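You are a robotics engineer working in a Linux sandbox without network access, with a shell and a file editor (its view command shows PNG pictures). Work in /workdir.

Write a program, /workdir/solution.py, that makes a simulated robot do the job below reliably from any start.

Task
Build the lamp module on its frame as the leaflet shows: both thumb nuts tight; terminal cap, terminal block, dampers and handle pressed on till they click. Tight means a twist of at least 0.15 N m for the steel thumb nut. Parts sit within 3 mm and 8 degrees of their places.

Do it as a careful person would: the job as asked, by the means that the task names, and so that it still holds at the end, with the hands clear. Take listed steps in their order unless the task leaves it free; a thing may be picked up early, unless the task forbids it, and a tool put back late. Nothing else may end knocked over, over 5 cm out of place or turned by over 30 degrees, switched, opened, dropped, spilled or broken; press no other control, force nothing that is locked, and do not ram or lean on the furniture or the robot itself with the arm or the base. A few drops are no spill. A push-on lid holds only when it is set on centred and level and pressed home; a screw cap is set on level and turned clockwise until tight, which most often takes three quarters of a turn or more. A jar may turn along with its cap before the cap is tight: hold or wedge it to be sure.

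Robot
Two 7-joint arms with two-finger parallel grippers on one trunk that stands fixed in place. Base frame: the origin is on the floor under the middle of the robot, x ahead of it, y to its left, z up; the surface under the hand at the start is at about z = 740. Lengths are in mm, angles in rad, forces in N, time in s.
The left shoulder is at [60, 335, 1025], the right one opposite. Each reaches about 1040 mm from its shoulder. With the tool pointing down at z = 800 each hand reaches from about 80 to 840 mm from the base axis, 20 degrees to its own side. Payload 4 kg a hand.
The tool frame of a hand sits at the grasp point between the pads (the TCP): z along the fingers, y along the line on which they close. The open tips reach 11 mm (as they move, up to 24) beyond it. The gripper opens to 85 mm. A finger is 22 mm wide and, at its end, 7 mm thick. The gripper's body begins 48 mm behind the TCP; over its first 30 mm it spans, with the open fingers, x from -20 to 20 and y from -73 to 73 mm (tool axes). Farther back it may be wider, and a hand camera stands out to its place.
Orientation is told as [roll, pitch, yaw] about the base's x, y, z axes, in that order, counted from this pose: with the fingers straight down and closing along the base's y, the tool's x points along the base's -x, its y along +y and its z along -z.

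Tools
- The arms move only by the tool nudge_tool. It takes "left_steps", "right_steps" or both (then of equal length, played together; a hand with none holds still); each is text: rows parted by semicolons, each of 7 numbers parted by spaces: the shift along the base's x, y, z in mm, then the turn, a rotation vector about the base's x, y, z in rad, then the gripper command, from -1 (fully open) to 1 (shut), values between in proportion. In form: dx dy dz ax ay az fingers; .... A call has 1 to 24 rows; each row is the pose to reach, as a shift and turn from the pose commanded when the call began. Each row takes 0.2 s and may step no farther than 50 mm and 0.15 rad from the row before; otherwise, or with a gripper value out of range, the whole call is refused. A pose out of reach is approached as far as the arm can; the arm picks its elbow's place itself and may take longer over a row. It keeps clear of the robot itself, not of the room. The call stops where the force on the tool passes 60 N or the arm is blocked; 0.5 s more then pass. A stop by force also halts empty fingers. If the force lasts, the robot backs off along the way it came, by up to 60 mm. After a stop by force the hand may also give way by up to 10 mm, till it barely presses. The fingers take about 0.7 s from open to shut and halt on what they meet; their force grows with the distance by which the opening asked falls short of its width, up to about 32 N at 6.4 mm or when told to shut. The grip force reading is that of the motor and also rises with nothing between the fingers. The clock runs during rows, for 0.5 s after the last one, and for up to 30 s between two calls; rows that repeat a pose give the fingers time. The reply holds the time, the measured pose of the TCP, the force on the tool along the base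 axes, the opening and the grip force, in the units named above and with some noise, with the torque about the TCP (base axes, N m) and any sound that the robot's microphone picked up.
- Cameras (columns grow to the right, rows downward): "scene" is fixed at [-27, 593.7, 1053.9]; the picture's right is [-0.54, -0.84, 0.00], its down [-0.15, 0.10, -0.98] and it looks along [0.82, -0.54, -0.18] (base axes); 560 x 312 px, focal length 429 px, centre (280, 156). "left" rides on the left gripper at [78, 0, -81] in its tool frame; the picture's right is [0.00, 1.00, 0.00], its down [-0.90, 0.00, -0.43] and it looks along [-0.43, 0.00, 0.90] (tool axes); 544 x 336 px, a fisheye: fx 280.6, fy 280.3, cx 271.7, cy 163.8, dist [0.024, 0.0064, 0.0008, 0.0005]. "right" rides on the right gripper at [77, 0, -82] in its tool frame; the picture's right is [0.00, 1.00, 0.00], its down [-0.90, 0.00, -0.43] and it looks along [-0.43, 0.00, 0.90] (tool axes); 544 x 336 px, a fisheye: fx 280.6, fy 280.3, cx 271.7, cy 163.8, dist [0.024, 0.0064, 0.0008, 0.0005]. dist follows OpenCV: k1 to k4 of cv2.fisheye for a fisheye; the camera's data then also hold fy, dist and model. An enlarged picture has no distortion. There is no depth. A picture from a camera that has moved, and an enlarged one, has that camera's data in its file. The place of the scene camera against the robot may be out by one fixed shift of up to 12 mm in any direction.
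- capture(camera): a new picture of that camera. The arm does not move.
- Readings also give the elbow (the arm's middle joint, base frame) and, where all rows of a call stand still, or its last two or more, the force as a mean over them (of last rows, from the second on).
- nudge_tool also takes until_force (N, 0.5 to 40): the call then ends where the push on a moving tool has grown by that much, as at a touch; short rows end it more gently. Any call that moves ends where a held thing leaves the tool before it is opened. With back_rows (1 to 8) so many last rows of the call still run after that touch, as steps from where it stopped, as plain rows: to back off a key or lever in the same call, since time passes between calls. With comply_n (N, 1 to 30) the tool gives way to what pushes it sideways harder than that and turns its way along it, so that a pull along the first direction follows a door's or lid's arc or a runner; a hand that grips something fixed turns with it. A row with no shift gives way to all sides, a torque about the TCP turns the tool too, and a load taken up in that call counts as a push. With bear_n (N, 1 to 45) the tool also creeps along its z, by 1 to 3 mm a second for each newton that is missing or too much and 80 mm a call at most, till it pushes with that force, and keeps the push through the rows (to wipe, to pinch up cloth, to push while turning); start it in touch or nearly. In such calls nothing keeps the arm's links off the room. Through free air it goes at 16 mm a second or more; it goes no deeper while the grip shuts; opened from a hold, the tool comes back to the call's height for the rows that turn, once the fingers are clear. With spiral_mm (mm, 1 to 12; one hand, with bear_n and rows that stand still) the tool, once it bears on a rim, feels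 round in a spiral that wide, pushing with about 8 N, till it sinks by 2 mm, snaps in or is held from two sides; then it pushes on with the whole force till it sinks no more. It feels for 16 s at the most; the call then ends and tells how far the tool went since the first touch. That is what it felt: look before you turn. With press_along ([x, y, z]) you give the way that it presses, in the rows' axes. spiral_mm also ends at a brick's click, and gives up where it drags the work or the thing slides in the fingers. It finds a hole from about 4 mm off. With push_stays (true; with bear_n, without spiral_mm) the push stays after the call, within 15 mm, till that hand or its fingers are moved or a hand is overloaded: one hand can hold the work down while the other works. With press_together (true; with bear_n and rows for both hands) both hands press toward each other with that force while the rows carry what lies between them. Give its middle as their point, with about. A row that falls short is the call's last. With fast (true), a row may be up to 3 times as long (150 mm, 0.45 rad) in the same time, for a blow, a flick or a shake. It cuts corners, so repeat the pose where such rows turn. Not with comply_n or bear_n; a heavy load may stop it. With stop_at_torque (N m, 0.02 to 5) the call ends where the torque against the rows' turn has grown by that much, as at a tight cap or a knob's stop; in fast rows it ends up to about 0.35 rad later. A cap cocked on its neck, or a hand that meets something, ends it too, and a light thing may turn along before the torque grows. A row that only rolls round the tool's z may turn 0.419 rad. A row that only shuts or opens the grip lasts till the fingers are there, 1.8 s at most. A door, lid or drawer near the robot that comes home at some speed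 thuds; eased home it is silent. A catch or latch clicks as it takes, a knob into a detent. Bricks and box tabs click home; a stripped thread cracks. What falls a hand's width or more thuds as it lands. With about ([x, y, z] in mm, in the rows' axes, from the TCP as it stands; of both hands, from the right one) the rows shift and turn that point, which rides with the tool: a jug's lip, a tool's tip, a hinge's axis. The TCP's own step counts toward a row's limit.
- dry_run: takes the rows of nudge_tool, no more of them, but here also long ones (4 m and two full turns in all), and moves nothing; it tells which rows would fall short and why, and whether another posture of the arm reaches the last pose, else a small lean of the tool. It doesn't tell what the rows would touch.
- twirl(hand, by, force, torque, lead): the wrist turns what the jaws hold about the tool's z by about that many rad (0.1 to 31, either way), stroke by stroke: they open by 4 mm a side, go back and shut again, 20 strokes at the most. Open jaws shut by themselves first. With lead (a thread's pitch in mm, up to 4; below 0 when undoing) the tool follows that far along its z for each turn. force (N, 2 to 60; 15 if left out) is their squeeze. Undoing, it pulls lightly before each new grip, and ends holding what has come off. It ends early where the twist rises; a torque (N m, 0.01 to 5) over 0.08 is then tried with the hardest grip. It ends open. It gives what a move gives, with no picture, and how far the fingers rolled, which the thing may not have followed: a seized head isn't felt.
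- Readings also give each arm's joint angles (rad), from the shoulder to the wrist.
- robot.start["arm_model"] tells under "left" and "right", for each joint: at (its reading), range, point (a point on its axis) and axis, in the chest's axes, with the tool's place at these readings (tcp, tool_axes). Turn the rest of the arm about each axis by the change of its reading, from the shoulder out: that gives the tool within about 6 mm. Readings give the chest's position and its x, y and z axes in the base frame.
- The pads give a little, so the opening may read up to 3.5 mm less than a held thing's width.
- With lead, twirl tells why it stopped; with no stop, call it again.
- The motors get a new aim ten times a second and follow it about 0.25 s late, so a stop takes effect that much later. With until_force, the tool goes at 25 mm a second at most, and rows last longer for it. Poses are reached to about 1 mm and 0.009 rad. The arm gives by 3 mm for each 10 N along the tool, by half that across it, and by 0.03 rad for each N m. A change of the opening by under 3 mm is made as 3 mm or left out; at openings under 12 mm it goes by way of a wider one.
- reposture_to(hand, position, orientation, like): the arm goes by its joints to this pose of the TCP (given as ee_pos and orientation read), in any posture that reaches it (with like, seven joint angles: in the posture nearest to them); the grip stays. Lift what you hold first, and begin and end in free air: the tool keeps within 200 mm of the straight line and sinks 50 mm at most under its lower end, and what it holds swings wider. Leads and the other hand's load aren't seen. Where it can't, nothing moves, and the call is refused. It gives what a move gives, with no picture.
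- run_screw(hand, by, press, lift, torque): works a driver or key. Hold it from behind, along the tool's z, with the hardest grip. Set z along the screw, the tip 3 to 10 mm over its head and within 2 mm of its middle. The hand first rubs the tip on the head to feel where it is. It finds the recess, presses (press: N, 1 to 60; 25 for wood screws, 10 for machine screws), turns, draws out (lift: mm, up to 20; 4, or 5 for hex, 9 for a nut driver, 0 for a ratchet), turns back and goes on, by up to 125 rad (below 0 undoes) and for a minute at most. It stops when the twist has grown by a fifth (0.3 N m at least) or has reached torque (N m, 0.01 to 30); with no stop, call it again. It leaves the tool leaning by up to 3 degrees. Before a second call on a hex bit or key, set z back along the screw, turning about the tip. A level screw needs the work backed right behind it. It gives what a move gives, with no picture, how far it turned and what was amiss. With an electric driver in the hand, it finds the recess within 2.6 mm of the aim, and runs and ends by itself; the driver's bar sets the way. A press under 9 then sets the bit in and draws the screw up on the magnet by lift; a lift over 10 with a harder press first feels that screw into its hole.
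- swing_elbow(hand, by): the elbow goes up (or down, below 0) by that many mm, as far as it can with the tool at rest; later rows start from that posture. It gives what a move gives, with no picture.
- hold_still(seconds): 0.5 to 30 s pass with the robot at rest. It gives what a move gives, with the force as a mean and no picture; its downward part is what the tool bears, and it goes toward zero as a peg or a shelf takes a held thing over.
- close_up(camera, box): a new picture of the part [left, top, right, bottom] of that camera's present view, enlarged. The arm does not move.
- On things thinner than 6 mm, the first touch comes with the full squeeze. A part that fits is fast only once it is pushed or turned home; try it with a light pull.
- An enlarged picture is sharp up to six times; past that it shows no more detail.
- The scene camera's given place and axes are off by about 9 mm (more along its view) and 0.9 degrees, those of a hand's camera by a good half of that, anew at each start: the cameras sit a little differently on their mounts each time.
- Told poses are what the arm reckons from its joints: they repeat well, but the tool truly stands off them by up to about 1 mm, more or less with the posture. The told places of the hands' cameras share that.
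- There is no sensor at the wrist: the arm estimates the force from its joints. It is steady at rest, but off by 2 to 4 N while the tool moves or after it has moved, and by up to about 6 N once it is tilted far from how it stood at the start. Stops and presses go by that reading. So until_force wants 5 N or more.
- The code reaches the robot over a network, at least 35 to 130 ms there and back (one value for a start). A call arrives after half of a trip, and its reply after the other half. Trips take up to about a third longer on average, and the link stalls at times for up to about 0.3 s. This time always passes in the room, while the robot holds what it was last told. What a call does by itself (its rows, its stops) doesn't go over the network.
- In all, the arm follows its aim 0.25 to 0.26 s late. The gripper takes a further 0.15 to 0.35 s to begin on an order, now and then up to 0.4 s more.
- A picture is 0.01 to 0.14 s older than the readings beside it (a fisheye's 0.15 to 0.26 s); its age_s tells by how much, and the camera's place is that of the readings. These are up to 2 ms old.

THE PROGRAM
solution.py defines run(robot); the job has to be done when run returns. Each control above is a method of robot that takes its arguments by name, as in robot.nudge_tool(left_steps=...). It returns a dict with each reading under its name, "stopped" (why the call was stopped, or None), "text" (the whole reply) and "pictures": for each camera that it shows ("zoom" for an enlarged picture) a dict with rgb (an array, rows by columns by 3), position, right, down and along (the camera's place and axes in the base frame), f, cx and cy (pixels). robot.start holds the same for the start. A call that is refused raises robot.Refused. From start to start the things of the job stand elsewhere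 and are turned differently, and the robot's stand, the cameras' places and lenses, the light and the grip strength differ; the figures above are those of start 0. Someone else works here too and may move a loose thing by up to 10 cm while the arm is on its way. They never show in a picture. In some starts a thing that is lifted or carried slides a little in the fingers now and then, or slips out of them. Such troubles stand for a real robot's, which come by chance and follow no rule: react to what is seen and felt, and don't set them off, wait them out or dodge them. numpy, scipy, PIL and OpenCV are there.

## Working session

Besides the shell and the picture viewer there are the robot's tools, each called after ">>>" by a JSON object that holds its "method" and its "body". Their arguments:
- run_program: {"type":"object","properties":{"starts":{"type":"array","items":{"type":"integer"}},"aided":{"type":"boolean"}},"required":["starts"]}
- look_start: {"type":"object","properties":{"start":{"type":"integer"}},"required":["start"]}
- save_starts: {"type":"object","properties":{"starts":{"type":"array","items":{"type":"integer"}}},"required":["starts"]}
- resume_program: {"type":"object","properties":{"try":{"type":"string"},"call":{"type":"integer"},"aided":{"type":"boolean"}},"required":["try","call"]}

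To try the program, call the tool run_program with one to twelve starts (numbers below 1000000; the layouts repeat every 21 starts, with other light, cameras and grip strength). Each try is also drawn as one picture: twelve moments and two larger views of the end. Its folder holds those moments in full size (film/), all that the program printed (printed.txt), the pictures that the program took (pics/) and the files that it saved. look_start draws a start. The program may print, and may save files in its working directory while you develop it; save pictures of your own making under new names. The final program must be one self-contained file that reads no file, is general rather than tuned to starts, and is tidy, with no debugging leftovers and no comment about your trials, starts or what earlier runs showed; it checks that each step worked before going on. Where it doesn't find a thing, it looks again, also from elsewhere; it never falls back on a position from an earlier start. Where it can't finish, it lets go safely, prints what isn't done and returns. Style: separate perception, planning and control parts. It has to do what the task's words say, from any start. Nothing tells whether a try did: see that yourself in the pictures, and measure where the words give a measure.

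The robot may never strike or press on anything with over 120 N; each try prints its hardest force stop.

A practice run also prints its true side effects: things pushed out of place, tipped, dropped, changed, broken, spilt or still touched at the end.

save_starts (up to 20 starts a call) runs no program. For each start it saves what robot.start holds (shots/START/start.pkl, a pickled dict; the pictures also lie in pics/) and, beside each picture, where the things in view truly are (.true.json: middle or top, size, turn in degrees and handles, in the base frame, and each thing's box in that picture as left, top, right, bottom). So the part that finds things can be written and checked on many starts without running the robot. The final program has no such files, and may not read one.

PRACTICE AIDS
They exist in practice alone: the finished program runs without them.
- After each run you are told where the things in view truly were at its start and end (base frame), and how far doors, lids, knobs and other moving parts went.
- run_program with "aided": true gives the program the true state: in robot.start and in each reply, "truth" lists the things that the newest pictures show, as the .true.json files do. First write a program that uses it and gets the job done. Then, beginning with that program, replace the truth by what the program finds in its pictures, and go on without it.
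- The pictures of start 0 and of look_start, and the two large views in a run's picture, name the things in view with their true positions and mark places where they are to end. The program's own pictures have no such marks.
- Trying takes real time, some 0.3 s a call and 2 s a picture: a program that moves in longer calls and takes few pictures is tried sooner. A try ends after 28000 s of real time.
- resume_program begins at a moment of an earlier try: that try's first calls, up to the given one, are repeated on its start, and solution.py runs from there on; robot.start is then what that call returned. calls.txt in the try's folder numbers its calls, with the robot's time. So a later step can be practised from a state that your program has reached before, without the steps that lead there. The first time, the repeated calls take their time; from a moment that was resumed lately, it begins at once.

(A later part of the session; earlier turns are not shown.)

```bash
cd /workdir && cat src/a_base.py src/b_models.py src/b_parts.py
```

```text
"""Builds the lamp module on its frame, in the order of the leaflet.

Lengths are in mm, angles in rad, forces in N.  A pose is a 4 x 4 matrix; `a_b` is the pose of b in a's axes.
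"""
import dataclasses
import functools
import itertools

import cv2
import numpy as np
from scipy.spatial import ConvexHull, cKDTree
from scipy.spatial.transform import Rotation


class Trouble(Exception):
    """A move or a check went wrong; the step may be tried again."""


# ======================================================================================================
# Geometry
# ======================================================================================================

UP = np.array([0.0, 0.0, 1.0])
DOWN = np.diag([-1.0, 1.0, -1.0, 1.0])      # the tool's axes at orientation zero


def pose(shift=(0, 0, 0), turn=(0, 0, 0)):
    """Pose from a shift and a rotation vector."""
    m = np.eye(4)
    m[:3, :3] = cv2.Rodrigues(np.array(turn, float))[0]
    m[:3, 3] = shift
    return m


def poses(values):
    """Poses from rows of three shifts and a rotation vector."""
    m = np.tile(np.eye(4), (len(values), 1, 1))
    m[:, :3, :3], m[:, :3, 3] = Rotation.from_rotvec(values[:, 3:]).as_matrix(), values[:, :3]
    return m


def upright(x, y, z, yaw=0.0):
    return pose((x, y, z), (0, 0, yaw))


def raised(m, height):
    return pose((0, 0, height)) @ m


def at_least(m, height):
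    return raised(m, max(height - m[2, 3], 0))


def inverse(m):
    out = np.eye(4)
    out[:3, :3] = m[:3, :3].T
    out[:3, 3] = -m[:3, :3].T @ m[:3, 3]
    return out


def apply(m, points):
    return np.asarray(points, float) @ m[:3, :3].T + m[:3, 3]


def turn_of(m):
    return Rotation.from_matrix(m[:3, :3]).as_rotvec()


def yaw_of(m):
    return np.arctan2(m[..., 1, 0] - m[..., 0, 1], m[..., 0, 0] + m[..., 1, 1])


def tilt_of(m):
    return np.arccos(np.clip(m[..., 2, 2], -1, 1))


def wrap(angle, period=2 * np.pi):
    return (angle + period / 2) % period - period / 2


def norm(v):
    return float(np.linalg.norm(v))


def grid(*ranges):
    """All combinations of values from ranges given as (half width, step)."""
    return np.array(list(itertools.product(*[np.arange(-(half // step), half // step + 0.5) * step
                                             for half, step in ranges])))


def box(x0, x1, y0, y1, z0, z1, bevel=0.0):
    """Corner points of a box whose edges are bevelled."""
    low, high = np.minimum([x0, y0, z0], [x1, y1, z1]), np.maximum([x0, y0, z0], [x1, y1, z1])
    signs = np.array(list(itertools.product((-1, 1), repeat=3)), float)
    middle, half = (low + high) / 2, (high - low) / 2
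    if not bevel:
        return middle + signs * half
    return np.vstack([middle + signs * (half - bevel * (1 - axis)) for axis in np.eye(3)])


def circle(x, y, z, radius, n=32):
    a = np.arange(n) * 2 * np.pi / n
    return np.column_stack([x + radius * np.cos(a), y + radius * np.sin(a), np.full(n, z)])


def lathe(x, y, profile, n=32):
    """Points of an upright round body; profile lists (radius, height)."""
    return np.vstack([circle(x, y, z, r, n) for r, z in profile])


def rectangle(x0, x1, y0, y1, z):
    return np.array([[x0, y0, z], [x1, y0, z], [x1, y1, z], [x0, y1, z]], float)


def panel(x0, x1, y, z0, z1):
    """An upright rectangle that faces away from the plane y = 0."""
    return np.array([[x0, y, z0], [x0, y, z1], [x1, y, z1], [x1, y, z0]], float)[::int(np.sign(y))]


class Shape:
    """A rigid thing: convex solids that show edges, flat marks on it, and solids that only hide things."""

    def __init__(self, solids=(), marks=(), hidden=(), creases=True):
        self.points = np.vstack([*solids, *marks, *hidden])
        self.bodies, self.planes, self.balls = [*solids, *hidden], [], []
        edges, first = [], 0
        for number, points in enumerate(solids):
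            edges += self._solid_edges(self._add_solid(points), first, number, creases)
            first += len(points)
        for points in marks:
            facing = np.cross(points[1] - points[0], points[2] - points[1])
            facing /= norm(facing)
            edges += [(first + i, first + (i + 1) % len(points), -1, True, facing, facing) for i in range(len(points))]
            first += len(points)
        for points in hidden:
            self._add_solid(points)
        self.start, self.end, self.owner, self.crease, self.side_a, self.side_b = map(np.array, zip(*edges))

    def _add_solid(self, points):
        hull = ConvexHull(points)
        self.planes.append(np.unique(hull.equations.round(6), axis=0))
        middle = (points.min(0) + points.max(0)) / 2
        self.balls.append((middle, np.linalg.norm(points - middle, axis=1).max()))
        return hull

    @staticmethod
    def _solid_edges(hull, first, number, creases):
        edges = []
        for face, (corners, neighbours) in enumerate(zip(hull.simplices, hull.neighbors)):
            for k, other in enumerate(neighbours):
                a, b = hull.equations[face, :3], hull.equations[other, :3]
                if other > face and a @ b < 0.99999:
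                    i, j = np.delete(corners, k)
                    edges.append((first + i, first + j, number, creases and a @ b < 0.85, a, b))
        return edges

    def hides(self, eye, points, owners=None, margin=0.0):
        """Which points lie behind or inside this shape as seen from eye (all in the shape's axes)."""
        hidden = np.zeros(len(points), bool)
        rays = eye - points
        rays /= np.linalg.norm(rays, axis=1, keepdims=True)
        for number, (planes, (middle, radius)) in enumerate(zip(self.planes, self.balls)):
            near = ~hidden & (np.linalg.norm(np.cross(middle - points, rays), axis=1) < radius + margin)
            if owners is not None:
                near &= owners != number
            if not near.any():
                continue
            height = points[near] @ planes[:, :3].T + planes[:, 3] - margin
            rate = rays[near] @ planes[:, :3].T
            crossing = -height / np.where(np.abs(rate) < 1e-9, 1e-9, rate)
            enter = np.where(rate <= -1e-9, crossing, -np.inf).max(1)
            leave = np.where(rate > -1e-9, crossing, np.inf).min(1)
            hidden[near] = leave > np.maximum(enter, 0.15 + 3 * margin)
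        return hidden

    def edge_samples(self, eye, spacing):
        """Samples on the edges that eye can see: (edge numbers, fractions along them)."""
        a, b = self.points[self.start], self.points[self.end]
        sight = eye - a
        sight /= np.linalg.norm(sight, axis=1, keepdims=True)
        front_a, front_b = (sight * self.side_a).sum(1), (sight * self.side_b).sum(1)
        shown = (front_a * front_b < 0) | (self.crease & (np.minimum(front_a, front_b) > 0.12))
        reach = np.cumsum(np.linalg.norm(b - a, axis=1) * shown)
        along = np.arange(spacing / 2, reach[-1], spacing)
        edges = np.searchsorted(reach, along)
        fractions = 1 - (reach[edges] - along) / np.linalg.norm(b - a, axis=1)[edges]
        seen = ~self.hides(eye, self.at(edges, fractions), self.owner[edges])
        return edges[seen], fractions[seen]

    def at(self, edges, fractions):
        a, b = self.points[self.start[edges]], self.points[self.end[edges]]
        return a + (b - a) * fractions[:, None]


# ======================================================================================================
# What the things look like.  Each has its origin under its middle; the frame has it under the lamp's place.
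# ======================================================================================================

BOTH = (-1, 1)
TABLE = 740.0
FLOOR = 6.0
LABEL = (-54, 0, FLOOR)
STUDS = [(-38, 0), (38, 0)]


def slot_guides(x, y, half_long, half_short, top, along_x):
    boxes = []
    for s in BOTH:
        walls = [(s * half_long, s * (half_long + 2.5), -half_short - 2.5, half_short + 2.5)]
        walls += [(s * (half_long - 3.8), s * half_long, q * half_short, q * (half_short + 2.5)) for q in BOTH]
        for u0, u1, v0, v1 in walls:
            if not along_x:
                u0, u1, v0, v1 = v0, v1, u0, u1
            boxes.append(box(x + u0, x + u1, y + v0, y + v1, FLOOR, top, 0.6))
    return boxes


def corner_guides(half, arm, top):
    return [wall for s in BOTH for q in BOTH
            for wall in (box(s * half, s * (half + 2.5), q * (half - arm), q * (half + 2.5), FLOOR, top, 0.6),
                         box(s * (half - arm), s * half, q * half, q * (half + 2.5), FLOOR, top, 0.6))]


def frame_shape():
    solids = [box(-84, 91, -45, 45, 0, FLOOR - 0.05, 0.8)]
    solids += [box(-84, 91, s * 42.5, s * 45, FLOOR, 10, 0.6) for s in BOTH]
    solids += [box(x, x + 2.5, -42.5, 42.5, FLOOR, 10, 0.6) for x in (-84, 88.5)]
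    for x, y in STUDS:
        solids += [lathe(x, y, [(4.45, FLOOR), (4.45, 25.1)], 20), lathe(x, y, [(2.5, 25.1), (2.5, 36.5), (1.5, 38)], 20)]
    solids += [lathe(x, s * y, [(2.97, FLOOR), (2.97, 14.6), (2, 16)], 20) for x, y in ((-70, 16), (-54, 31)) for s in BOTH]
    solids += corner_guides(16.6, 4.5, 10) + corner_guides(26.6, 5.5, 26)
    solids += [box(s * 20.2, s * 26.6, q * 20.2, q * 26.6, FLOOR, 20, 0.6) for s in BOTH for q in BOTH]
    solids += slot_guides(0, 35.5, 20.6, 3.1, 17, True) + slot_guides(0, -35.5, 20.6, 3.1, 17, True)
    solids += slot_guides(56, 0, 22.6, 6.1, 16, False) + slot_guides(76, 20, 12.6, 8.1, 13, False)
    solids += slot_guides(76, -20, 11.6, 3.1, 16, False)
    marks = [circle(x, s * 35, FLOOR + 0.15, 2.94, 20) for x in (-75, 40) for s in BOTH]
    marks += [rectangle(-61.1, -46.9, -3.55, 3.55, FLOOR + 0.05), circle(0, 0, FLOOR + 0.05, 13.93)]
    return Shape(solids, marks)


def holder_shape():
    slots = [(-55, 20.6, 3.1), (-20, 20.6, 3.1), (18, 22.6, 6.1), (55, 11.6, 3.1)]
    guides = [wall for x, half_long, half_short in slots for wall in slot_guides(x, 0, half_long + 0.5, half_short + 0.5, 17.5, False)]
    return Shape([box(-72, 72, -35, 35, 0, 7.5, 0.8)], hidden=guides, creases=False)


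def plug_shape(radius, groove, bore):
    """A round push-on part with a groove at that height and a hole in its underside."""
    return Shape([lathe(0, 0, [(radius, 0), (radius, groove)]), lathe(0, 0, [(radius, groove + 0.3), (radius, 15.2), (radius - 0.8, 16)])],
                 [circle(0, 0, 0, bore, 20)[::-1]], creases=False)


FRAME_SHAPE = frame_shape()
HOLDER_SHAPE = holder_shape()
DOME = [(22.4 * np.cos(a), 6.1 + 28.2 * np.sin(a)) for a in np.linspace(0.02, 1.16, 14)]
GLASS_SHAPE = Shape([box(-16, 16, -16, 16, 0, 10, 1.0)],
              [circle(0, 0, 10.1, 12.75), rectangle(-15.1, 15.1, -15.1, 15.1, 10.01)], creases=False)
LAMP_SHAPE = Shape([box(-26, 26, -26, 26, 0, 6.4, 0.85), lathe(0, 0, DOME), lathe(0, 0, [(9, 31), (9, 47.1), (8.45, 47.7)]),
              lathe(0, 0, [(2.32, 47.7), (2.32, 54.7), (1.25, 56)], 16)], creases=False)
SCREEN_SHAPE = Shape([box(-20, 20, -2.5, 2.5, 0, 28, 0.87)]
                     + [box(x - 0.53, x + 0.53, -3.5, 3.5, 4.2, 23.8) for x in (np.arange(12) - 5.5) * 2.583],
                     [panel(-16, 16, s * 2.52, 4, 24) for s in BOTH])
PLATE_SHAPE = Shape([box(-46, 46, -28.9, 28.9, 0, 3, 0.3)] + [box(-17.4, 17.4, s * 26.8, s * 29, 3, 14, 0.3) for s in BOTH],
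              [circle(0, 0, 3, 23.67), circle(-38, 0, 3, 3.13, 20), circle(38, 0, 3, 3.13, 20)], creases=False)
NUT_SHAPE = Shape([lathe(0, 0, [(7.5, 0), (7.5, 2.65)]), lathe(0, 0, [(5.47, 2.65), (5.47, 20.2)]),
             lathe(0, 0, [(11.28, 20.2), (11.28, 30)])], [circle(0, 0, 30, 2.69, 20), circle(0, 0, 0, 2.69, 20)[::-1]])
CAP_SHAPE = plug_shape(7.96, 10.3, 2.7)
DUCT_SHAPE = Shape([box(-22, 22, -5.5, 5.5, 0, 32, 0.85)], [panel(-15, 15, s * 5.52, 12, 26) for s in BOTH], creases=False)
BLOCK_SHAPE = Shape([box(-7.5, 7.5, -12, 12, 0, 24, 0.65)],
              [circle(0, s * 6.1, 24.05, r, 20) for s in BOTH for r in (2.2, 3.43)], creases=False)
CARD_SHAPE = Shape([box(-11, 11, -2.5, 2.5, 0, 28, 0.85), box(-4.5, 4.5, -3.2, 3.2, 13.3, 21.9)],
                   [panel(x - 1, x + 1, s * 2.55, 1.5, 7.5) for x in (-4.8, -1.6, 1.6, 4.8) for s in BOTH], creases=False)
DAMPER_SHAPE = plug_shape(7.46, 11.6, 3.2)
HANDLE_SHAPE = Shape([lathe(0, s * 16, [(5.96, 0), (5.96, 30.5)]) for s in BOTH] + [box(-6, 6, -22.95, 22.95, 28, 39.1, 2.55)],
                     [circle(0, s * 16, 0, 3.2, 20)[::-1] for s in BOTH], creases=False)


def tip_depth(gap):
    """How far the finger tips stand beyond the TCP at this opening."""
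    return np.sqrt(57 ** 2 - (gap / 2 - 6) ** 2) - 32.5


def finger_solids(gap, s, corner=4.7):
    """Pad (with corners of that radius), the rib behind it, knuckle and links of one finger, in tool axes."""
    y, tip = gap / 2, tip_depth(gap)
    outline = [(q * (11 - corner * (1 - np.cos(a))), corner * (1 - np.sin(a))) for q in BOTH for a in np.linspace(0, np.pi / 2, 5)]
    pad = [(x, s * (y + out), tip - up) for x, up in outline + [(-11, 37.4), (11, 37.4)] for out in (0, 6.6)]
    rib = [(q * 7.5, s * (y + out), tip - up) for q in BOTH
           for out, up in ((6.6, 7.1), (10.85, 7.1), (13.25, 10.7), (13.25, 36), (6.6, 36))]
    knuckle = [(q * 14, s * (y + out), tip - up) for q in BOTH
               for out, up in ((1, 38), (14, 36.5), (28, 41), (32, 47), (1, 52), (32, 52))]
    links = [(q * 14, s * (y + out), tip - 52) for q in BOTH for out in (1, 32)]
    links += [(q * 20, s * (y + out), tip - 62) for q in BOTH for out in (0, 38)]
    links += [(q * 20, s * out, -85) for q in BOTH for out in (6, 72)]
    return [np.array(points) for points in (pad, rib, knuckle, links)]


HAND_BODY = [box(-20, 20, -42, 42, -48, -95), box(-42, 42, -44, 44, -92, -190),
             box(56, 102, -20, 20, -74, -122), box(-58, -28, -20, 20, -76, -138)]


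@functools.lru_cache(maxsize=64)
def _fingers_shape(gap):
    left, right = finger_solids(gap, -1), finger_solids(gap, 1)
    return Shape(left[:2] + right[:2], hidden=left[2:] + right[2:])


def fingers_shape(gap):
    return _fingers_shape(round(gap, 1))


# ======================================================================================================
# The parts and the leaflet's steps
# ======================================================================================================

@dataclasses.dataclass(frozen=True)
class Faces:
    """Two opposite faces by which a part may be gripped.  A round part has lines for faces."""
    heading: float              # the way in which the fingers close, in the part's axes
    width: float
    half_length: float
    low: float
    high: float
    floor: float = -np.inf      # the fingers stay above this height on the part
    middle: tuple = (0, 0)


@dataclasses.dataclass(frozen=True, eq=False)
class Kind:
    name: str
    shape: Shape
    colours: tuple
    ways: int                   # so many turns about its upright axis fit the seat alike
    faces: tuple = ()
    entry: float = 0.0          # so high above its seat it first meets guides, pins or studs
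    fastening: str = "loose"    # or "click", or "thread"
    sidestep: tuple = (0, 0)    # it comes down this far beside its seat, to pass its neighbours
    tips: tuple = ()            # the turns by which it may have tipped over

    @property
    def is_round(self):
        return self.ways == ROUND

    @property
    def rest(self):
        """So high above its seat it stands until it is fastened."""
        return {"loose": 0.0, "click": 1.3, "thread": 5.0}[self.fastening]

    @property
    def height(self):
        return self.shape.points[:, 2].max()

    @property
    def turns(self):
        return np.array([upright(0, 0, 0, k * 2 * np.pi / self.ways) for k in range(self.ways)])

    @property
    def centre(self):
        return np.array([0, 0, self.height / 2])

    def lying(self, tip):
        """Its pose when it is tipped so and lies on the plane z = 0, with its centre over the origin."""
        turned = pose(turn=tip)
        return pose(-np.append(apply(turned, self.centre)[:2], apply(turned, self.shape.points)[:, 2].min())) @ turned


ROUND = 24
ALONG_X, ALONG_Y = 0.0, np.pi / 2
PALE = ("grey", "cream", "lilac")
STANDING, ABOUT_X, ABOUT_Y, OVER = (0, 0, 0), (np.pi / 2, 0, 0), (0, np.pi / 2, 0), (0, np.pi, 0)

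FRAME = Kind("frame", FRAME_SHAPE, ("black",), 1,
             tuple(Faces(s * ALONG_Y, 58.2, 4, 17, 25.5, 18, (-25, 0)) for s in BOTH))
HOLDER = Kind("parts holder", HOLDER_SHAPE, PALE, 2)
GLASS = Kind("front glass", GLASS_SHAPE, PALE, 4, (Faces(ALONG_Y, 32, 15, 1, 9),), 4, tips=(ABOUT_Y, OVER))
LAMP = Kind("lamp", LAMP_SHAPE, PALE, 4, tuple(Faces(k * np.pi / 12, 18, 0, 32, 47, 33.5) for k in range(6)), 6)
SCREEN = Kind("vent screen", SCREEN_SHAPE, ("yellow",), 2,
              (Faces(ALONG_X, 40, 2, 1, 27), Faces(ALONG_Y, 6, 19, 1, 27)), 11, tips=(ABOUT_X, ABOUT_Y))
PLATE = Kind("clamp plate", PLATE_SHAPE, PALE, 2, (Faces(ALONG_Y, 58, 17, 0, 14),), 12.5)
NUT = Kind("thumb nut", NUT_SHAPE, PALE, ROUND, (Faces(ALONG_Y, 22.6, 0, 20, 30, 18),), 10, "thread",
           tips=((0, 1.39, 0), OVER))
CAP = Kind("terminal cap", CAP_SHAPE, ("orange",), ROUND, (Faces(ALONG_Y, 16, 0, 1, 15),), 8.5, "click", tips=(ABOUT_Y, OVER))
DUCT = Kind("air duct", DUCT_SHAPE, ("grey",), 2,
            (Faces(ALONG_X, 44, 5, 1, 31), Faces(ALONG_Y, 11, 21, 1, 31)), 10, sidestep=(3, 0), tips=(ABOUT_X, ABOUT_Y, OVER))
BLOCK = Kind("terminal block", BLOCK_SHAPE, ("cream", "yellow"), 2,
             (Faces(ALONG_X, 15, 11, 1, 23), Faces(ALONG_Y, 24, 7, 1, 23)), 7, "click", tips=(ABOUT_X, ABOUT_Y, OVER))
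CARD = Kind("hour counter card", CARD_SHAPE, ("green",), 2,
            (Faces(ALONG_X, 22, 2, 1, 27), Faces(ALONG_Y, 5.5, 10, 1, 27)), 10, tips=(ABOUT_X, ABOUT_Y, OVER))
DAMPER = Kind("damper", DAMPER_SHAPE, ("blue",), ROUND, (Faces(ALONG_Y, 15, 0, 1, 15),), 10, "click",
              sidestep=(-3, 0), tips=(ABOUT_Y, OVER))
HANDLE = Kind("handle", HANDLE_SHAPE, ("red",), 2,
              (Faces(ALONG_X, 12, 21, 29, 38), Faces(ALONG_Y, 46, 4, 30, 37)), 10, "click", tips=(ABOUT_X, ABOUT_Y, OVER))

# The kind of part and its seat in the frame's axes, in the leaflet's order.
STEPS = [(GLASS, upright(0, 0, FLOOR)),
         (LAMP, upright(0, 0, 20)),
         *[(SCREEN, upright(0, s * 35.5, FLOOR)) for s in BOTH],
         (PLATE, upright(0, 0, 25.7)),
         *[(NUT, upright(x, y, 28.3)) for x, y in STUDS],
         (CAP, upright(0, 0, 68)),
         (DUCT, upright(56, 0, FLOOR, np.pi / 2)),
         (BLOCK, upright(76, 20, FLOOR)),
         (CARD, upright(76, -20, FLOOR, np.pi / 2)),
         *[(DAMPER, upright(-54, s * 31, FLOOR)) for s in BOTH],
         (HANDLE, upright(-70, 0, FLOOR))]

# Where the flat parts wait, in the holder's axes.
SLOTS = [(kind, upright(x, 0, 8, np.pi / 2)) for kind, x in ((SCREEN, -55), (SCREEN, -20), (DUCT, 18), (CARD, 55))]


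@dataclasses.dataclass(eq=False)
class Thing:
    kind: Kind
    place: np.ndarray

    @property
    def points(self):
        return apply(self.place, self.kind.shape.points)

    @property
    def middle(self):
        return (self.points.min(0) + self.points.max(0)) / 2

    @property
    def solid(self):
        return self.kind.shape, self.place

    def error(self, goal):
        """How far it stands beside and above a pose, and by what angle it is turned from it."""
        offset = inverse(goal) @ self.place
        turn = tilt_of(offset) if self.kind.is_round else min(norm(turn_of(offset @ way)) for way in self.kind.turns)
        return norm(offset[:2, 3]), offset[2, 3], turn

    def has_entered(self, goal):
        """Whether it stands in the guides or on the pin of that seat."""
        beside, above, turn = self.error(goal)
        return beside < 2 and above < self.kind.entry - 2.5 and turn < 0.14

    def is_seated(self, goal):
        beside, above, turn = self.error(goal)
        return beside < 2 and above < 2.2 and turn < 0.08
```

```bash
cd /workdir && cat src/c_view.py src/d_find.py src/e_recognise.py
```

```text
# ======================================================================================================
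# Perception: pictures and edge fitting
# ======================================================================================================

def told_camera(picture):
    axes = np.column_stack([picture["right"], picture["down"], picture["along"]])
    return pose(picture["position"], Rotation.from_matrix(axes).as_rotvec())


# Colours as log(R/G), log(B/G) and log brightness, each less that of the bench top.
COLOURS = {"bench": (0, 0, 0), "black": (0.32, 0.2, -0.7), "grey": (0.31, 0.19, 0.1), "cream": (0.36, 0, 0.25),
           "lilac": (0.52, 0.5, 0.35), "blue": (-0.18, 0.74, -0.3), "red": (1.3, 0.13, -0.4),
           "orange": (1.06, -0.52, -0.3), "yellow": (0.54, -0.66, -0.3), "green": (-0.6, -0.36, -0.4)}
BENCH_TINT = (-0.31, -0.22)


class View:
    """One picture of a hand camera, with the poses that camera and tool had for it."""

    def __init__(self, picture, told_mount, mount, gap, datum=0.0):
        self.rgb = np.ascontiguousarray(picture["rgb"][:, :, :3])
        self.focal = np.array([picture["f"], picture.get("fy", picture["f"])], float)
        self.centre = np.array([picture["cx"], picture["cy"]], float) - 0.5
        self.distortion = np.array(picture["dist"], float) if picture.get("model") == "fisheye" else None
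        self.tool = raised(told_camera(picture) @ inverse(told_mount), datum)
        self.camera = self.tool @ mount
        self.gap = gap
        self.tone = cv2.GaussianBlur(np.sqrt(self.rgb.astype(np.float32) + 8), (0, 0), 0.8)

    def edge_field(self):
        """Thinned edges as vectors at twice their angle, so that both signs of contrast count alike."""
        slopes = [cv2.Sobel(self.tone, cv2.CV_32F, *way, scale=1 / 8) for way in ((1, 0), (0, 1))]
        dx, dy = (2 * slope - slope.mean(2, keepdims=True) for slope in slopes)
        power = (dx * dx + dy * dy).mean(2)
        peak = cv2.dilate(power, np.ones((3, 3), np.uint8)) + 1e-9
        weight = (power / peak) ** 2 / (peak + 0.2 ** 2)
        return np.dstack([(dx * dx - dy * dy).mean(2) * weight, 2 * (dx * dy).mean(2) * weight])

    def colours(self):
        """Each pixel's number in COLOURS; -1 on the fingers."""
        level = np.log(cv2.GaussianBlur(self.rgb.astype(np.float32), (0, 0), 1.0) + 4)
        tints = np.dstack([level[..., 0] - level[..., 1], level[..., 2] - level[..., 1], level.mean(2)])
        on_bench = np.linalg.norm(tints[..., :2] - BENCH_TINT, axis=2) < 0.2
        tints -= np.median(tints[on_bench], 0) if on_bench.mean() > 0.03 else (*BENCH_TINT, 4.7)
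        numbers = np.argmin([(((tints - colour) * (1, 1, 0.35)) ** 2).sum(2) for colour in COLOURS.values()], 0)
        fingers = self.cover([apply(self.tool, body) for body in fingers_shape(self.gap).bodies], 9)
        return np.where(fingers, -1, numbers)

    def mask(self, colours):
        return np.isin(self.colours, [list(COLOURS).index(name) for name in colours])

    def outline(self, points):
        return cv2.convexHull(np.clip(self.project(points), -4000, 4000).astype(np.float32))[:, 0]

    def cover(self, bodies, margin=0):
        """The pixels that these convex bodies cover."""
        covered = np.zeros(self.rgb.shape[:2], np.uint8)
        for body in bodies:
            cv2.fillConvexPoly(covered, self.outline(body).round().astype(np.int32), 1)
        return cv2.dilate(covered, np.ones((2 * margin + 1,) * 2, np.uint8)) > 0

    def at_height(self, pixels, height):
        """The points at that height which these pixels of an enlarged picture show."""
        rays = np.column_stack([(np.atleast_2d(pixels) - self.centre) / self.focal, np.ones(len(np.atleast_2d(pixels)))])
        rays = rays @ self.camera[:3, :3].T
        return self.camera[:3, 3] + rays * (height - self.camera[2, 3]) / rays[:, 2:]

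    def pixels(self, points):
        """Picture places of points given in the camera's axes."""
        if self.distortion is None:
            return points[:, :2] / np.maximum(points[:, 2:], 1e-3) * self.focal + self.centre
        return fisheye_pixels(points, self.focal, self.centre, self.distortion)

    def project(self, points):
        return self.pixels(apply(inverse(self.camera), np.atleast_2d(points)))

    def screens(self, others):
        """All that may hide an edge, the fingers too, each with its pose in the camera's axes."""
        return [(shape, inverse(self.camera) @ place) for shape, place in [(fingers_shape(self.gap), self.tool), *others]]

    def contains(self, pixels, border=2):
        return ((pixels > border) & (pixels < np.array(self.rgb.shape[1::-1]) - 1 - border)).all(-1)


def fisheye_pixels(points, focal, centre, distortion):
    off_axis = np.maximum(np.hypot(points[:, 0], points[:, 1]), 1e-9)
    angle = np.arctan2(off_axis, points[:, 2])
    bent = angle * np.polyval([*distortion[::-1], 1.0], angle ** 2)
    return points[:, :2] * (bent / off_axis)[:, None] * focal + centre


def sample(image, pixels):
    pixels = pixels.astype(np.float32)
    return cv2.remap(image, pixels[..., 0], pixels[..., 1], cv2.INTER_LINEAR, borderMode=cv2.BORDER_REPLICATE)


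class Trace:
    """The edges of a shape laid over one view, with the picture's edge strength across each of them."""

    STEP = 0.5

    def __init__(self, view, shape, camera_shape, screens, reach_mm, spacing_px=6):
        scale = view.focal[0] / norm(apply(camera_shape, shape.points.mean(0)))
        self.view, self.shape, self.scale = view, shape, scale
        edges, fractions = shape.edge_samples(inverse(camera_shape)[:3, 3], spacing_px / scale)
        points = apply(camera_shape, shape.at(edges, fractions))
        keep = view.contains(view.pixels(points), 4) & (points[:, 2] > 20)
        for screen, camera_screen in screens:
            screen_camera = inverse(camera_screen)
            keep[keep] = ~screen.hides(screen_camera[:3, 3], apply(screen_camera, points[keep]), margin=0.4)
        self.edges, self.fractions = edges[keep], fractions[keep]
        self.points = shape.at(self.edges, self.fractions)
        self.pixels = view.pixels(points[keep])
        ahead = view.pixels(apply(camera_shape, shape.at(self.edges, self.fractions + 0.01))) - self.pixels
        tangents = ahead / np.maximum(np.linalg.norm(ahead, axis=1, keepdims=True), 1e-12)
        self.normals = tangents[:, ::-1] * [1, -1]
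        count = int(np.ceil(max(reach_mm * scale, 5) / self.STEP))
        self.offsets = np.arange(-count, count + 1) * self.STEP
        self.strength = self._strength(tangents, count) if len(self.edges) else np.zeros((0, 2 * count + 1))

    def _strength(self, tangents, count):
        across = np.arange(-count - 2, count + 3) * self.STEP
        lines = self.pixels[:, None] + self.normals[:, None] * across[:, None]
        tone = sum(sample(self.view.tone, lines + k * tangents[:, None]) for k in (-2.4, -1.2, 0, 1.2, 2.4)) / 5
        slope = (tone[:, 4:] - tone[:, :-4]) / (4 * self.STEP)
        grey = slope.mean(2)
        slope = np.sqrt(grey ** 2 + 4 * slope.var(2))
        peak = cv2.dilate(slope, np.ones((1, 7), np.uint8))
        return (slope / np.maximum(peak, 1e-6)) ** 6 * peak ** 2 / (peak ** 2 + 0.15 ** 2)

    def shift(self, camera_shape, points=None):
        """How far each sample moves across its edge when the shape takes another pose."""
        moved = self.view.pixels(apply(camera_shape, self.points if points is None else points))
        return ((moved - self.pixels) * self.normals).sum(1)

    def pull(self, shift, width):
        """Where the picture draws each sample to, and how firmly (0 to 1)."""
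        weight = self.strength * np.exp(-0.5 * ((self.offsets - shift[:, None]) / width) ** 2)
        total = weight.sum(1) + 1e-9
        return weight @ self.offsets / total, total / (total + 0.8)

    def support(self, shift, width=1.2):
        """Each sample's edge strength (0 to 1) at its place."""
        return (self.strength * np.exp(-0.5 * ((self.offsets - shift[:, None]) / width) ** 2)).max(1, initial=0)


def fit_edges(scene, spread, reach_mm, guess=None):
    """Finds the values that lay model edges best onto picture edges.

    scene(values) lists (view, shape, camera_shape, screens); the values are expected within `spread` of zero.
    Returns the values and, for each entry of the scene, the share of its edges that the picture bears out.
    """
    spread = np.array(spread, float)
    values = np.zeros(len(spread)) if guess is None else np.array(guess, float)
    while True:
        traces = [Trace(*entry, reach_mm) for entry in scene(values)]
        nudged = [scene(values + 1e-3 * step) for step in np.diag(spread)]
        slopes = [np.column_stack([trace.shift(entries[k][2]) for entries in nudged]) / 1e-3
                  for k, trace in enumerate(traces)]
        change = np.zeros(len(spread))
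        for share in (0.5, 0.5, 0.4, 0.4, 0.3, 0.3, 0.2, 0.2, 0.15, 0.15):
            normal, gradient = np.eye(len(spread)), -values / spread
            for trace, slope in zip(traces, slopes):
                width = max(share * reach_mm * trace.scale, 1.2)
                goal, firmness = trace.pull(slope @ change, width)
                weighted = slope.T * firmness / (4 * width ** 2)
                normal, gradient = normal + weighted @ slope, gradient + weighted @ goal
            change = np.linalg.solve(normal, gradient)
        values = values + change * spread
        if reach_mm <= 0.6:
            return values, [float(t.support(s @ change).sum() / max(len(s), 12)) for t, s in zip(traces, slopes)]
        reach_mm = max(reach_mm / 2, 0.6)


def match_edges(view, shape, camera_shape, changes, blur_mm, screens=()):
    """Scores many poses (camera_shape @ change) by how well the shape's edges meet edges of like direction."""
    trace = Trace(view, shape, camera_shape, screens, 0.6, 10)
    if len(trace.points) < 8:
        return np.zeros(len(changes))
    chosen = np.linspace(0, len(trace.points) - 1, min(len(trace.points), 160)).astype(int)
    points, normals = trace.points[chosen], trace.normals[chosen]
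    field = cv2.GaussianBlur(view.edge_field, (0, 0), max(blur_mm * trace.scale, 0.8))
    tried = camera_shape @ changes
    moved = points @ tried[:, :3, :3].transpose(0, 2, 1) + tried[:, None, :3, 3]
    found = sample(field, view.pixels(moved.reshape(-1, 3)).reshape(len(tried), -1, 2))
    doubled = np.column_stack([normals[:, 0] ** 2 - normals[:, 1] ** 2, 2 * normals[:, 0] * normals[:, 1]])
    return np.sqrt(np.maximum((found * doubled).sum(2), 0)).mean(1)


# ======================================================================================================
# Perception: the camera's mount, things on the bench, the part in the hand
# ======================================================================================================

def fit_mount(views, told_mount):
    """The camera's true pose in the tool, from views of the fingers.  Returns it with the edges' support."""
    camera_tool, fingers = inverse(told_mount), [fingers_shape(view.gap) for view in views]
    offsets = grid((15, 1.5), (15, 1.5), (18, 3))
    changes = inverse(camera_tool) @ poses(np.hstack([offsets, 0 * offsets])) @ camera_tool
    scores = sum(match_edges(view, shape, camera_tool, changes, 0.8) for view, shape in zip(views, fingers))

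    def placed(values):
        return pose(values[:3]) @ camera_tool @ pose(turn=values[3:])

    def scene(values):
        return [(view, shape, placed(values), ()) for view, shape in zip(views, fingers)]

    values, support = fit_edges(scene, [8, 8, 8, 0.012, 0.012, 0.012], 2.4, [*offsets[scores.argmax()], 0, 0, 0])
    return inverse(placed(values)), min(support)


def locate(views, shape, guess, spread, others=(), search=None, about=None, reach_mm=1.5, tries=1):
    """Refines a thing's pose.  Returns it with the support of its edges.

    `spread` is its doubt as three shifts and three turns in the axes `about` (the base's, at the thing, if not given);
    `search` lists such changes, of which the best `tries` are refined.
    """
    about = pose(guess[:3, 3]) if about is None else about
    screens = [view.screens(others) for view in views]

    def placed(values):
        return about @ pose(values[:3], values[3:]) @ inverse(about) @ guess

    def scene(values):
        return [(view, shape, inverse(view.camera) @ placed(values), hiding) for view, hiding in zip(views, screens)]

    starts = [None]
    if search is not None:
        changes = inverse(guess) @ about @ poses(search) @ inverse(about) @ guess
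        scores = sum(match_edges(*entry[:3], changes, 0.8, entry[3]) for entry in scene(np.zeros(6)))
        starts = search[np.argsort(-scores)[:tries]]
    values, support = max((fit_edges(scene, spread, reach_mm, start) for start in starts), key=lambda fit: sum(fit[1]))
    return placed(values), float(np.mean(support))


def plane_search(shift, turn=0.0, step=1.5, turn_step=0.05):
    """Changes of a pose that keep it on the bench."""
    x, y, yaw = grid((shift, step), (shift, step), (turn, turn_step)).T
    return np.column_stack([x, y, 0 * x, 0 * x, 0 * x, yaw])


# ======================================================================================================
# Perception: which thing stands where
# ======================================================================================================

def patches(view, colours):
    """Convex outlines of the patches of these colours that lie wholly in view, with bench top round them."""
    mask = cv2.morphologyEx(view.mask(colours).astype(np.uint8), cv2.MORPH_OPEN, np.ones((3, 3), np.uint8))
    mask = cv2.morphologyEx(mask, cv2.MORPH_CLOSE, np.ones((5, 5), np.uint8))
    for contour in cv2.findContours(mask, cv2.RETR_EXTERNAL, cv2.CHAIN_APPROX_NONE)[0]:
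        if cv2.contourArea(contour) < 60 or not view.contains(contour[:, 0]).all():
            continue
        hull = cv2.convexHull(contour)
        rim = view.colours[cv2.polylines(np.zeros_like(mask), [hull], True, 1, 13)
                           > cv2.fillConvexPoly(np.zeros_like(mask), hull, 1)]
        if (rim == 0).mean() > 0.35 and (rim < 0).mean() < 0.1:
            yield hull[:, 0].astype(np.float32)


def centroid(outline):
    moments = cv2.moments(outline)
    return np.array([moments["m10"], moments["m01"]]) / moments["m00"]


def lay_over(view, patch, points, place):
    """Shifts a pose level until the points' outline is centred on the patch.  Returns it with their overlap (0 to 1)."""
    outline = view.outline(apply(place, points))
    ends = view.at_height([centroid(outline), centroid(patch)], apply(place, points.mean(0))[2])
    outline = (outline + centroid(patch) - centroid(outline)).astype(np.float32)
    shared = cv2.intersectConvexConvex(outline, patch)[0]
    return pose(ends[1] - ends[0]) @ place, shared / (cv2.contourArea(outline) + cv2.contourArea(patch) - shared)


def headings(kind, tip):
    """The yaws that are tried for a part which is tipped so."""
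    ways = kind.ways if tip in (STANDING, OVER) else 1
    return [0.0] if ways == ROUND else np.arange(0, 2 * np.pi / ways - 0.01, np.pi / 24)


def peaks(scores):
    """The places of the local maxima in a ring of scores, the highest first."""
    return [k for k in np.argsort(-scores) if scores[k] >= max(scores[k - 1], scores[(k + 1) % len(scores)])]


def outline_guesses(views, kind):
    """Upright poses in which the kind's outline matches a patch of its colours, the best first."""
    points = kind.shape.points[ConvexHull(kind.shape.points).vertices]
    guesses = []
    for view in views:
        for patch in patches(view, kind.colours):
            spot = view.at_height(centroid(patch), TABLE + 8)[0]
            tried = [lay_over(view, patch, points, upright(*spot[:2], TABLE, yaw)) for yaw in headings(kind, STANDING)]
            shares = np.array([share for _, share in tried])
            guesses += [tried[k] for k in peaks(shares) if shares[k] > max(shares.max() - 0.08, 0.55)]
    return sorted(guesses, key=lambda guess: -guess[1])


def alike(kind, a, b, within):
    """Whether two poses of a part are about the same."""
    return norm(a[:3, 3] - b[:3, 3]) < within and min(norm(turn_of(inverse(a) @ b @ way)) for way in kind.turns) < 0.3


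def best_views(views, thing, count=2):
    """The views that show the thing whole, and most nearly from above."""
    def rating(view):
        pixels = view.project(thing.points)
        shown = view.contains(pixels)
        columns, rows = pixels[shown].astype(int).T
        return (view.colours[rows, columns] >= 0).sum() / len(pixels) - norm((view.camera[:2, 3] - thing.place[:2, 3])) / 1500

    ranked = sorted(views, key=rating, reverse=True)
    return ranked[:1] + [view for view in ranked[1:count] if rating(view) > 0.75]


def colour_share(view, thing):
    """How much of what the thing covers in the view has its colours."""
    covered = view.cover([apply(thing.place, body) for body in thing.kind.shape.bodies]) & (view.colours >= 0)
    return (view.mask(thing.kind.colours) & covered).sum() / max(covered.sum(), 1)


def examine(views, kind, place, doubt, others=()):
    """Fits a guessed pose that may be off by `doubt`.  Returns how well edges and colours bear it out, and the thing."""
    near = best_views(views, Thing(kind, place))
    turn = 0.0 if kind.is_round else doubt / 45
    place, support = locate(near, kind.shape, place, [doubt, doubt, 1, 0.003, 0.003, turn + 1e-4], others,
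                            search=plane_search(doubt, turn), reach_mm=2.4 if doubt > 2 else 1.2)
    score = support * min(colour_share(near[0], Thing(kind, place)) / 0.25, 1)
    if kind is FRAME and near[0].mask(["yellow"])[near[0].cover([apply(place, circle(*LABEL, 6))])].any():
        score += 0.2
    return score, Thing(kind, place)


def sightings(views, kind, most=10):
    """Things of this kind that stand on the bench top, as (score, thing)."""
    tried = []
    for place, overlap in outline_guesses(views, kind):
        if len(tried) < most and not any(alike(kind, place, earlier, 6) for earlier, _ in tried):
            tried.append((place, overlap))
    return [(score * overlap, thing) for place, overlap in tried for score, thing in [examine(views, kind, place, 4.5)]]


def slot_sightings(views, holder, kinds):
    """The parts in the holder's slots, as (score, thing).  Turns the holder's record the way round that suits them best."""
    ways = [(place, [examine(views, kind, place @ slot, 1.0, [(HOLDER_SHAPE, place)]) for kind, slot in SLOTS if kind in kinds])
            for place in holder.place @ HOLDER.turns]
    holder.place, found = max(ways, key=lambda way: sum(max(score - 0.4, 0) for score, _ in way[1]))
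    return found


def overlaps(a, b, margin=2):
    """Whether the middle of one thing lies over the other."""
    return any(cv2.pointPolygonTest(cv2.convexHull(p.points[:, :2].astype(np.float32)), tuple(q.middle[:2]), True) > -margin
               for p, q in ((a, b), (b, a)))


def choose(found, kinds, taken=()):
    """The best sightings that don't overlap, at most as many of each kind as `kinds` lists."""
    chosen = []
    for score, thing in sorted(found, key=lambda sighting: -sighting[0]):
        wanted = kinds.count(thing.kind) > [other.kind for other in chosen].count(thing.kind)
        if score > 0.47 and wanted and not any(overlaps(thing, other) for other in [*taken, *chosen]):
            chosen.append(thing)
    return chosen


def find_backdrop(views, things):
    """Wedges that stand for the leaflet and whatever else big rises behind the work, or None."""
    spots = [np.empty((0, 3))]
    for view in views:
        clutter = (view.colours > 0) & ~view.cover([thing.points for thing in things], 9)
        clutter = cv2.morphologyEx(clutter.astype(np.uint8), cv2.MORPH_OPEN, np.ones((5, 5), np.uint8))
        for contour in cv2.findContours(clutter, cv2.RETR_EXTERNAL, cv2.CHAIN_APPROX_NONE)[0]:
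            points = view.at_height(contour[:, 0], TABLE)
            if cv2.contourArea(contour) > 4000 and points[:, 0].min() > 750:
                spots.append(points)
    spots = np.vstack(spots)
    feet = [(spots[np.abs(spots[:, 1] - y) < 20, 0].min(), y) for y in np.unique((spots[:, 1] / 20).round()) * 20]
    wedges = [np.array([(x + back, y + 10 * s, TABLE + up) for s in BOTH for back, up in ((0, 0), (90, 230), (200, 230), (200, 0))])
              for x, y in feet]
    return Shape(wedges) if wedges else None


class Bench:
    """What is known of the bench: the frame, what is built on it, and what stands round it."""

    def __init__(self):
        self.frame = self.holder = self.backdrop = None
        self.loose = []
        self.built = []         # kinds with their poses in the frame's axes

    def mounted(self):
        return [Thing(kind, self.frame.place @ seat) for kind, seat in self.built]

    def things(self):
        return [thing for thing in (self.frame, self.holder) if thing] + self.mounted() + self.loose

    def solids(self, spot, without=None, reach=230):
        """All that stands within reach of a spot, as shapes with their poses."""
        near = [thing.solid for thing in self.things() if thing is not without and norm(thing.middle[:2] - spot[:2]) < reach]
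        return near + ([(self.backdrop, np.eye(4))] if self.backdrop else [])

    def recognise(self, views, kinds):
        """Finds the frame, the holder and the loose parts of these kinds anew.  Returns the names of what it misses."""
        frames = sightings(views, FRAME)
        if self.frame:
            frames = [(score + 0.1 * np.cos(yaw_of(thing.place) - yaw_of(self.frame.place)), thing) for score, thing in frames]
        stands = choose(frames + sightings(views, HOLDER), [FRAME, HOLDER])
        frame, self.holder = (next((thing for thing in stands if thing.kind is kind), None) for kind in (FRAME, HOLDER))
        self.frame = frame or self.frame
        inserted = [examine(views, thing.kind, thing.place, 3, [other.solid for other in [self.frame, *self.mounted()]])
                    for thing in self.loose if overlaps(thing, self.frame)]
        self.loose = choose(inserted + (slot_sightings(views, self.holder, kinds) if self.holder else []), kinds)
        missing = list(kinds)
        for thing in self.loose:
            missing.remove(thing.kind)
        self.loose += choose([found for kind in set(missing) for found in sightings(views, kind)], missing, stands)
        self.backdrop = find_backdrop(views, stands + self.loose + (self.mounted() if frame else []))
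        found = [thing.kind for thing in stands + self.loose]
        return sorted({kind.name for kind in [FRAME, *kinds] if found.count(kind) < max(kinds.count(kind), 1)})
```

```bash
cd /workdir && cat src/e_stray.py src/e_xmeasure.py
```

```text
# ======================================================================================================
# Perception: a part that has been pushed or has fallen, and may lie anyhow
# ======================================================================================================

STRAY_REACH = 24        # so far from the spot that is looked at it may lie


def stray_spots(views, kind, things):
    """Where the kind's colours show apart from all these things, the largest patches first."""
    found = []
    for view in views:
        alike_in_colour = [thing.points for thing in things if {*thing.kind.colours} & {*kind.colours}]
        mask = (view.mask(kind.colours) & ~view.cover(alike_in_colour, 4)).astype(np.uint8)
        mask = cv2.morphologyEx(cv2.morphologyEx(mask, cv2.MORPH_OPEN, np.ones((3, 3))), cv2.MORPH_CLOSE, np.ones((7, 7)))
        for contour in cv2.findContours(mask, cv2.RETR_EXTERNAL, cv2.CHAIN_APPROX_NONE)[0]:
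            rim = view.at_height(contour[:, 0], TABLE + 8)
            area = cv2.contourArea(rim[:, :2].astype(np.float32))
            if area > 35 and np.ptp(rim, axis=0).max() < 2 * np.ptp(kind.shape.points, axis=0).max() + 25:
                found.append((area * (1 if view.contains(contour[:, 0]).all() else 0.2), rim.mean(0)))
    return [spot for _, spot in sorted(found, key=lambda patch: -patch[0])]


def shifts_of(place, shifts):
    """Shifts along the base's axes, as changes of a pose."""
    changes = np.tile(np.eye(4), (len(shifts), 1, 1))
    changes[:, :3, 3] = shifts @ place[:3, :3]
    return changes


def lying_guesses(view, kind, spot, tip, floor):
    """The poses round a spot that a view from above suggests for a part which is tipped so."""
    shifts = grid((STRAY_REACH, 1.5), (STRAY_REACH, 1.5), (0, 1))
    tint = cv2.blur(view.mask(kind.colours).astype(np.float32), (15, 15))
    tried = []
    for yaw in headings(kind, tip):
        place = upright(*spot[:2], floor, yaw) @ kind.lying(tip)
        scores = match_edges(view, kind.shape, inverse(view.camera) @ place, shifts_of(place, shifts), 1.0)
        inside = np.vstack([(body.mean(0) + body[::len(body) // 6]) / 2 for body in kind.shape.bodies[:3]])
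        pixels = view.project((apply(place, inside) + shifts[:, None]).reshape(-1, 3)).reshape(len(shifts), -1, 2)
        scores *= np.minimum(0.2 + 2 * sample(tint, pixels).mean(1), 1)
        tried.append((scores.max(), pose(shifts[scores.argmax()]) @ place))
    return [tried[k] for k in peaks(np.array([score for score, _ in tried]))[:4]]


def settle(views, kind, place, others):
    """Lets a rough pose shift, rise and tilt, less from round to round, to where its edges suit the views best."""
    scatter = np.random.default_rng(0).normal(size=(1500, 6)) * [2.5, 2.5, 7, 0.2, 0.2, 0.08]
    scatter *= np.linspace(0, 1.3, len(scatter))[:, None]
    for share in (1, 0.7, 0.45, 0.25):
        about = pose(apply(place, kind.centre))
        changes = inverse(place) @ about @ poses(share * scatter) @ inverse(about) @ place
        scores = sum(match_edges(view, kind.shape, inverse(view.camera) @ place, changes, 0.5 + share, view.screens(others))
                     for view in views)
        place = place @ changes[scores.argmax()]
    return locate(views, kind.shape, place, [2, 2, 2, 0.1, 0.1, 0.1], others, about=pose(apply(place, kind.centre)))[0]


def evidence(views, thing, others):
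    """How much more of the thing's edges the views show than chance would, in mm, and the share of them that they show."""
    traces = [Trace(view, thing.kind.shape, inverse(view.camera) @ thing.place, view.screens(others), 0.6) for view in views]
    supports = [trace.support(np.zeros(len(trace.edges))) for trace in traces]
    surplus = sum((support - 0.5).sum() * 6 / trace.scale for support, trace in zip(supports, traces))
    return surplus, np.hstack([0, *supports]).mean()


def squared_up(thing):
    """The pose without the roll about its own axis that a round part doesn't show."""
    if not thing.kind.is_round:
        return thing.place
    axis = thing.place[:3, 2]
    return upright(*thing.place[:3, 3], np.arctan2(axis[1], axis[0])) @ pose(turn=(0, tilt_of(thing.place), 0))


def find_stray(views, kind, spot, things):
    """The part of this kind that lies near the spot, or None.  The first view is from above, the others from the sides."""
    others = [thing.solid for thing in things if norm(thing.middle[:2] - spot[:2]) < 130]
    raised_floor = any(overlaps(thing, Thing(kind, pose(spot)), 20) for thing in things if thing.kind in (FRAME, HOLDER))
    tips = [STANDING, *kind.tips]
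    if raised_floor:
        tips += [tuple(share * np.array(tip)) for tip in kind.tips if tip != OVER for share in (0.5, 1.5)]
    guesses = [guess for tip in tips for floor in ((0, 14) if raised_floor else (0,))
               for guess in lying_guesses(views[0], kind, spot, tip, TABLE + floor)]
    found = []
    for _, place in sorted(guesses, key=lambda guess: -guess[0])[:20]:
        thing = Thing(kind, settle(views, kind, place, others))
        surplus, support = evidence(views, thing, others)
        is_new = all(norm(thing.middle - other.middle) > 8 for other in things if other.kind is kind)
        if support > 0.5 and is_new and thing.points[:, 2].min() > TABLE - 3 and colour_share(views[0], thing) > 0.25:
            found.append((surplus, Thing(kind, squared_up(thing))))
    return max(found, key=lambda sighting: sighting[0])[1] if found else None


# ======================================================================================================
# Perception: measuring from close by with the camera of an arm
# ======================================================================================================

class Eyes:
    """Takes enlarged pictures and corrects the poses in the bench's record by them."""

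    def __init__(self, bench):
        self.bench = bench

    def _in_the_way(self, arm, thing):
        return self.bench.solids(thing.middle, thing, 130) + ([arm.held.solid] if arm.load and arm.load.kind is not FRAME else [])

    def see_frame(self, arm):
        """Measures where the frame stands, and the first time with each arm, how high the bench top seems."""
        frame = self.bench.frame
        view = arm.look_at(frame.points, 5)
        guess = upright(*frame.place[:2, 3], TABLE, yaw_of(frame.place))
        for search in (plane_search(4.5, 0.04, 1.0, 0.01), plane_search(18, 0.2, 1.5, 0.02)):
            place, support = locate([view], FRAME_SHAPE, guess, [8, 8, 0.3 if arm.levelled else 2, 0.003, 0.003, 0.1],
                                    self._in_the_way(arm, frame), search, tries=3)
            if support > 0.48:
                break
        else:
            raise Trouble("the frame is not where it was")
        if not arm.levelled:
            arm.level(TABLE - place[2, 3])
            place[2, 3] = TABLE
        frame.place = place

    def see_thing(self, arm, thing, spread, search=None, margin=8):
        """Measures the pose of a part that is expected within `spread` of its recorded one."""
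        view = arm.look_at(thing.points, margin)
        spread = np.array(spread) * [1, 1, 1, 1, 1, 1e-3 if thing.kind.is_round and tilt_of(thing.place) < 0.2 else 1]
        place, support = locate([view], thing.kind.shape, thing.place, spread, self._in_the_way(arm, thing), search, tries=3)
        if support < 0.42:
            raise Trouble(f"the {thing.kind.name} is not where it was")
        thing.place = place

    def see_before_grip(self, arm, thing):
        if thing.kind is FRAME:
            return self.see_frame(arm)
        turn = 0 if thing.kind.is_round and tilt_of(thing.place) < 0.2 else 0.05
        return self.see_thing(arm, thing, [3, 3, 0.3, 0.003, 0.003, 0.06], plane_search(3, turn))

    def see_gripped(self, arm, thing, part_tool):
        """Measures a thing that the closing fingers have centred and squared between them."""
        if thing.kind is FRAME:
            return self.see_frame(arm)
        pads = pose((0, 0, tip_depth(arm.gap) - 5))
        off = inverse(arm.tool @ pads) @ thing.place @ part_tool @ pads
        thing.place = arm.tool @ pads @ pose(off[:3, 3] * (1, 0, 1), turn_of(off) * (0, 1, 0)) @ inverse(part_tool @ pads)
        return self.see_thing(arm, thing, [1.5, 1.5, 0.2, 0.02, 0.02, 0.05], margin=4)

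    def see_load(self, arm):
        """Checks how the part lies between the fingers, in which it may have slid."""
        load = arm.load
        view = arm.look_at(arm.held.points, 8)
        guess = view.tool @ load.place
        pads = upright(*apply(view.tool, (0, 0, tip_depth(arm.gap) - 5)), yaw_of(view.tool @ DOWN))
        slides = grid((0, 1), (0, 1), (6, 1), (0, 1), (0.3, 0.04), (0, 1)) - (0, 0, 4, 0, 0, 0)
        stayed = locate([view], load.kind.shape, guess, [0.5, 0.4, 0.15, 0.01, 0.015, 0.01], about=pads)
        slid = locate([view], load.kind.shape, guess, [0.3, 0.4, 5, 0.01, 0.2, 0.01], search=slides, about=pads, tries=3)
        place, support = slid if slid[1] > stayed[1] + 0.06 else stayed
        if support < 0.4:
            raise Trouble(f"the {load.kind.name} is not seen in the hand")
        load.place = inverse(view.tool) @ place

    def see_seat(self, arm, seat):
        """Where the seat of the part in the hand is now.  The cap's goes by the lamp, which has some play on the frame."""
        self.see_frame(arm)
        goal = self.bench.frame.place @ seat
        if arm.load.kind is not CAP:
            return goal
        mounted = self.bench.mounted()
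        lamp = next(thing for thing in mounted if thing.kind is LAMP)
        view = arm.look_at(apply(lamp.place, circle(0, 0, 40, 14)), 8)
        others = [thing.solid for thing in [*mounted, arm.held] if thing is not lamp]
        return locate([view], LAMP_SHAPE, lamp.place, [1, 1, 0.3, 0.005, 0.005, 1e-4], others)[0] @ inverse(lamp.place) @ goal

    def see_in_seat(self, arm, thing, seat, play=0.5):
        """Measures a part that was let go in its seat.  Returns the seat's pose."""
        height = thing.place[2, 3] - (self.bench.frame.place @ seat)[2, 3]
        self.see_frame(arm)
        goal = self.bench.frame.place @ seat
        thing.place = raised(goal, height)
        rises = np.outer(np.arange(-1, thing.kind.entry + 1) - height, [0, 0, 1, 0, 0, 0])
        self.see_thing(arm, thing, [play, play, 3, play / 25, play / 25, 0.02], rises, margin=6)
        return goal
```

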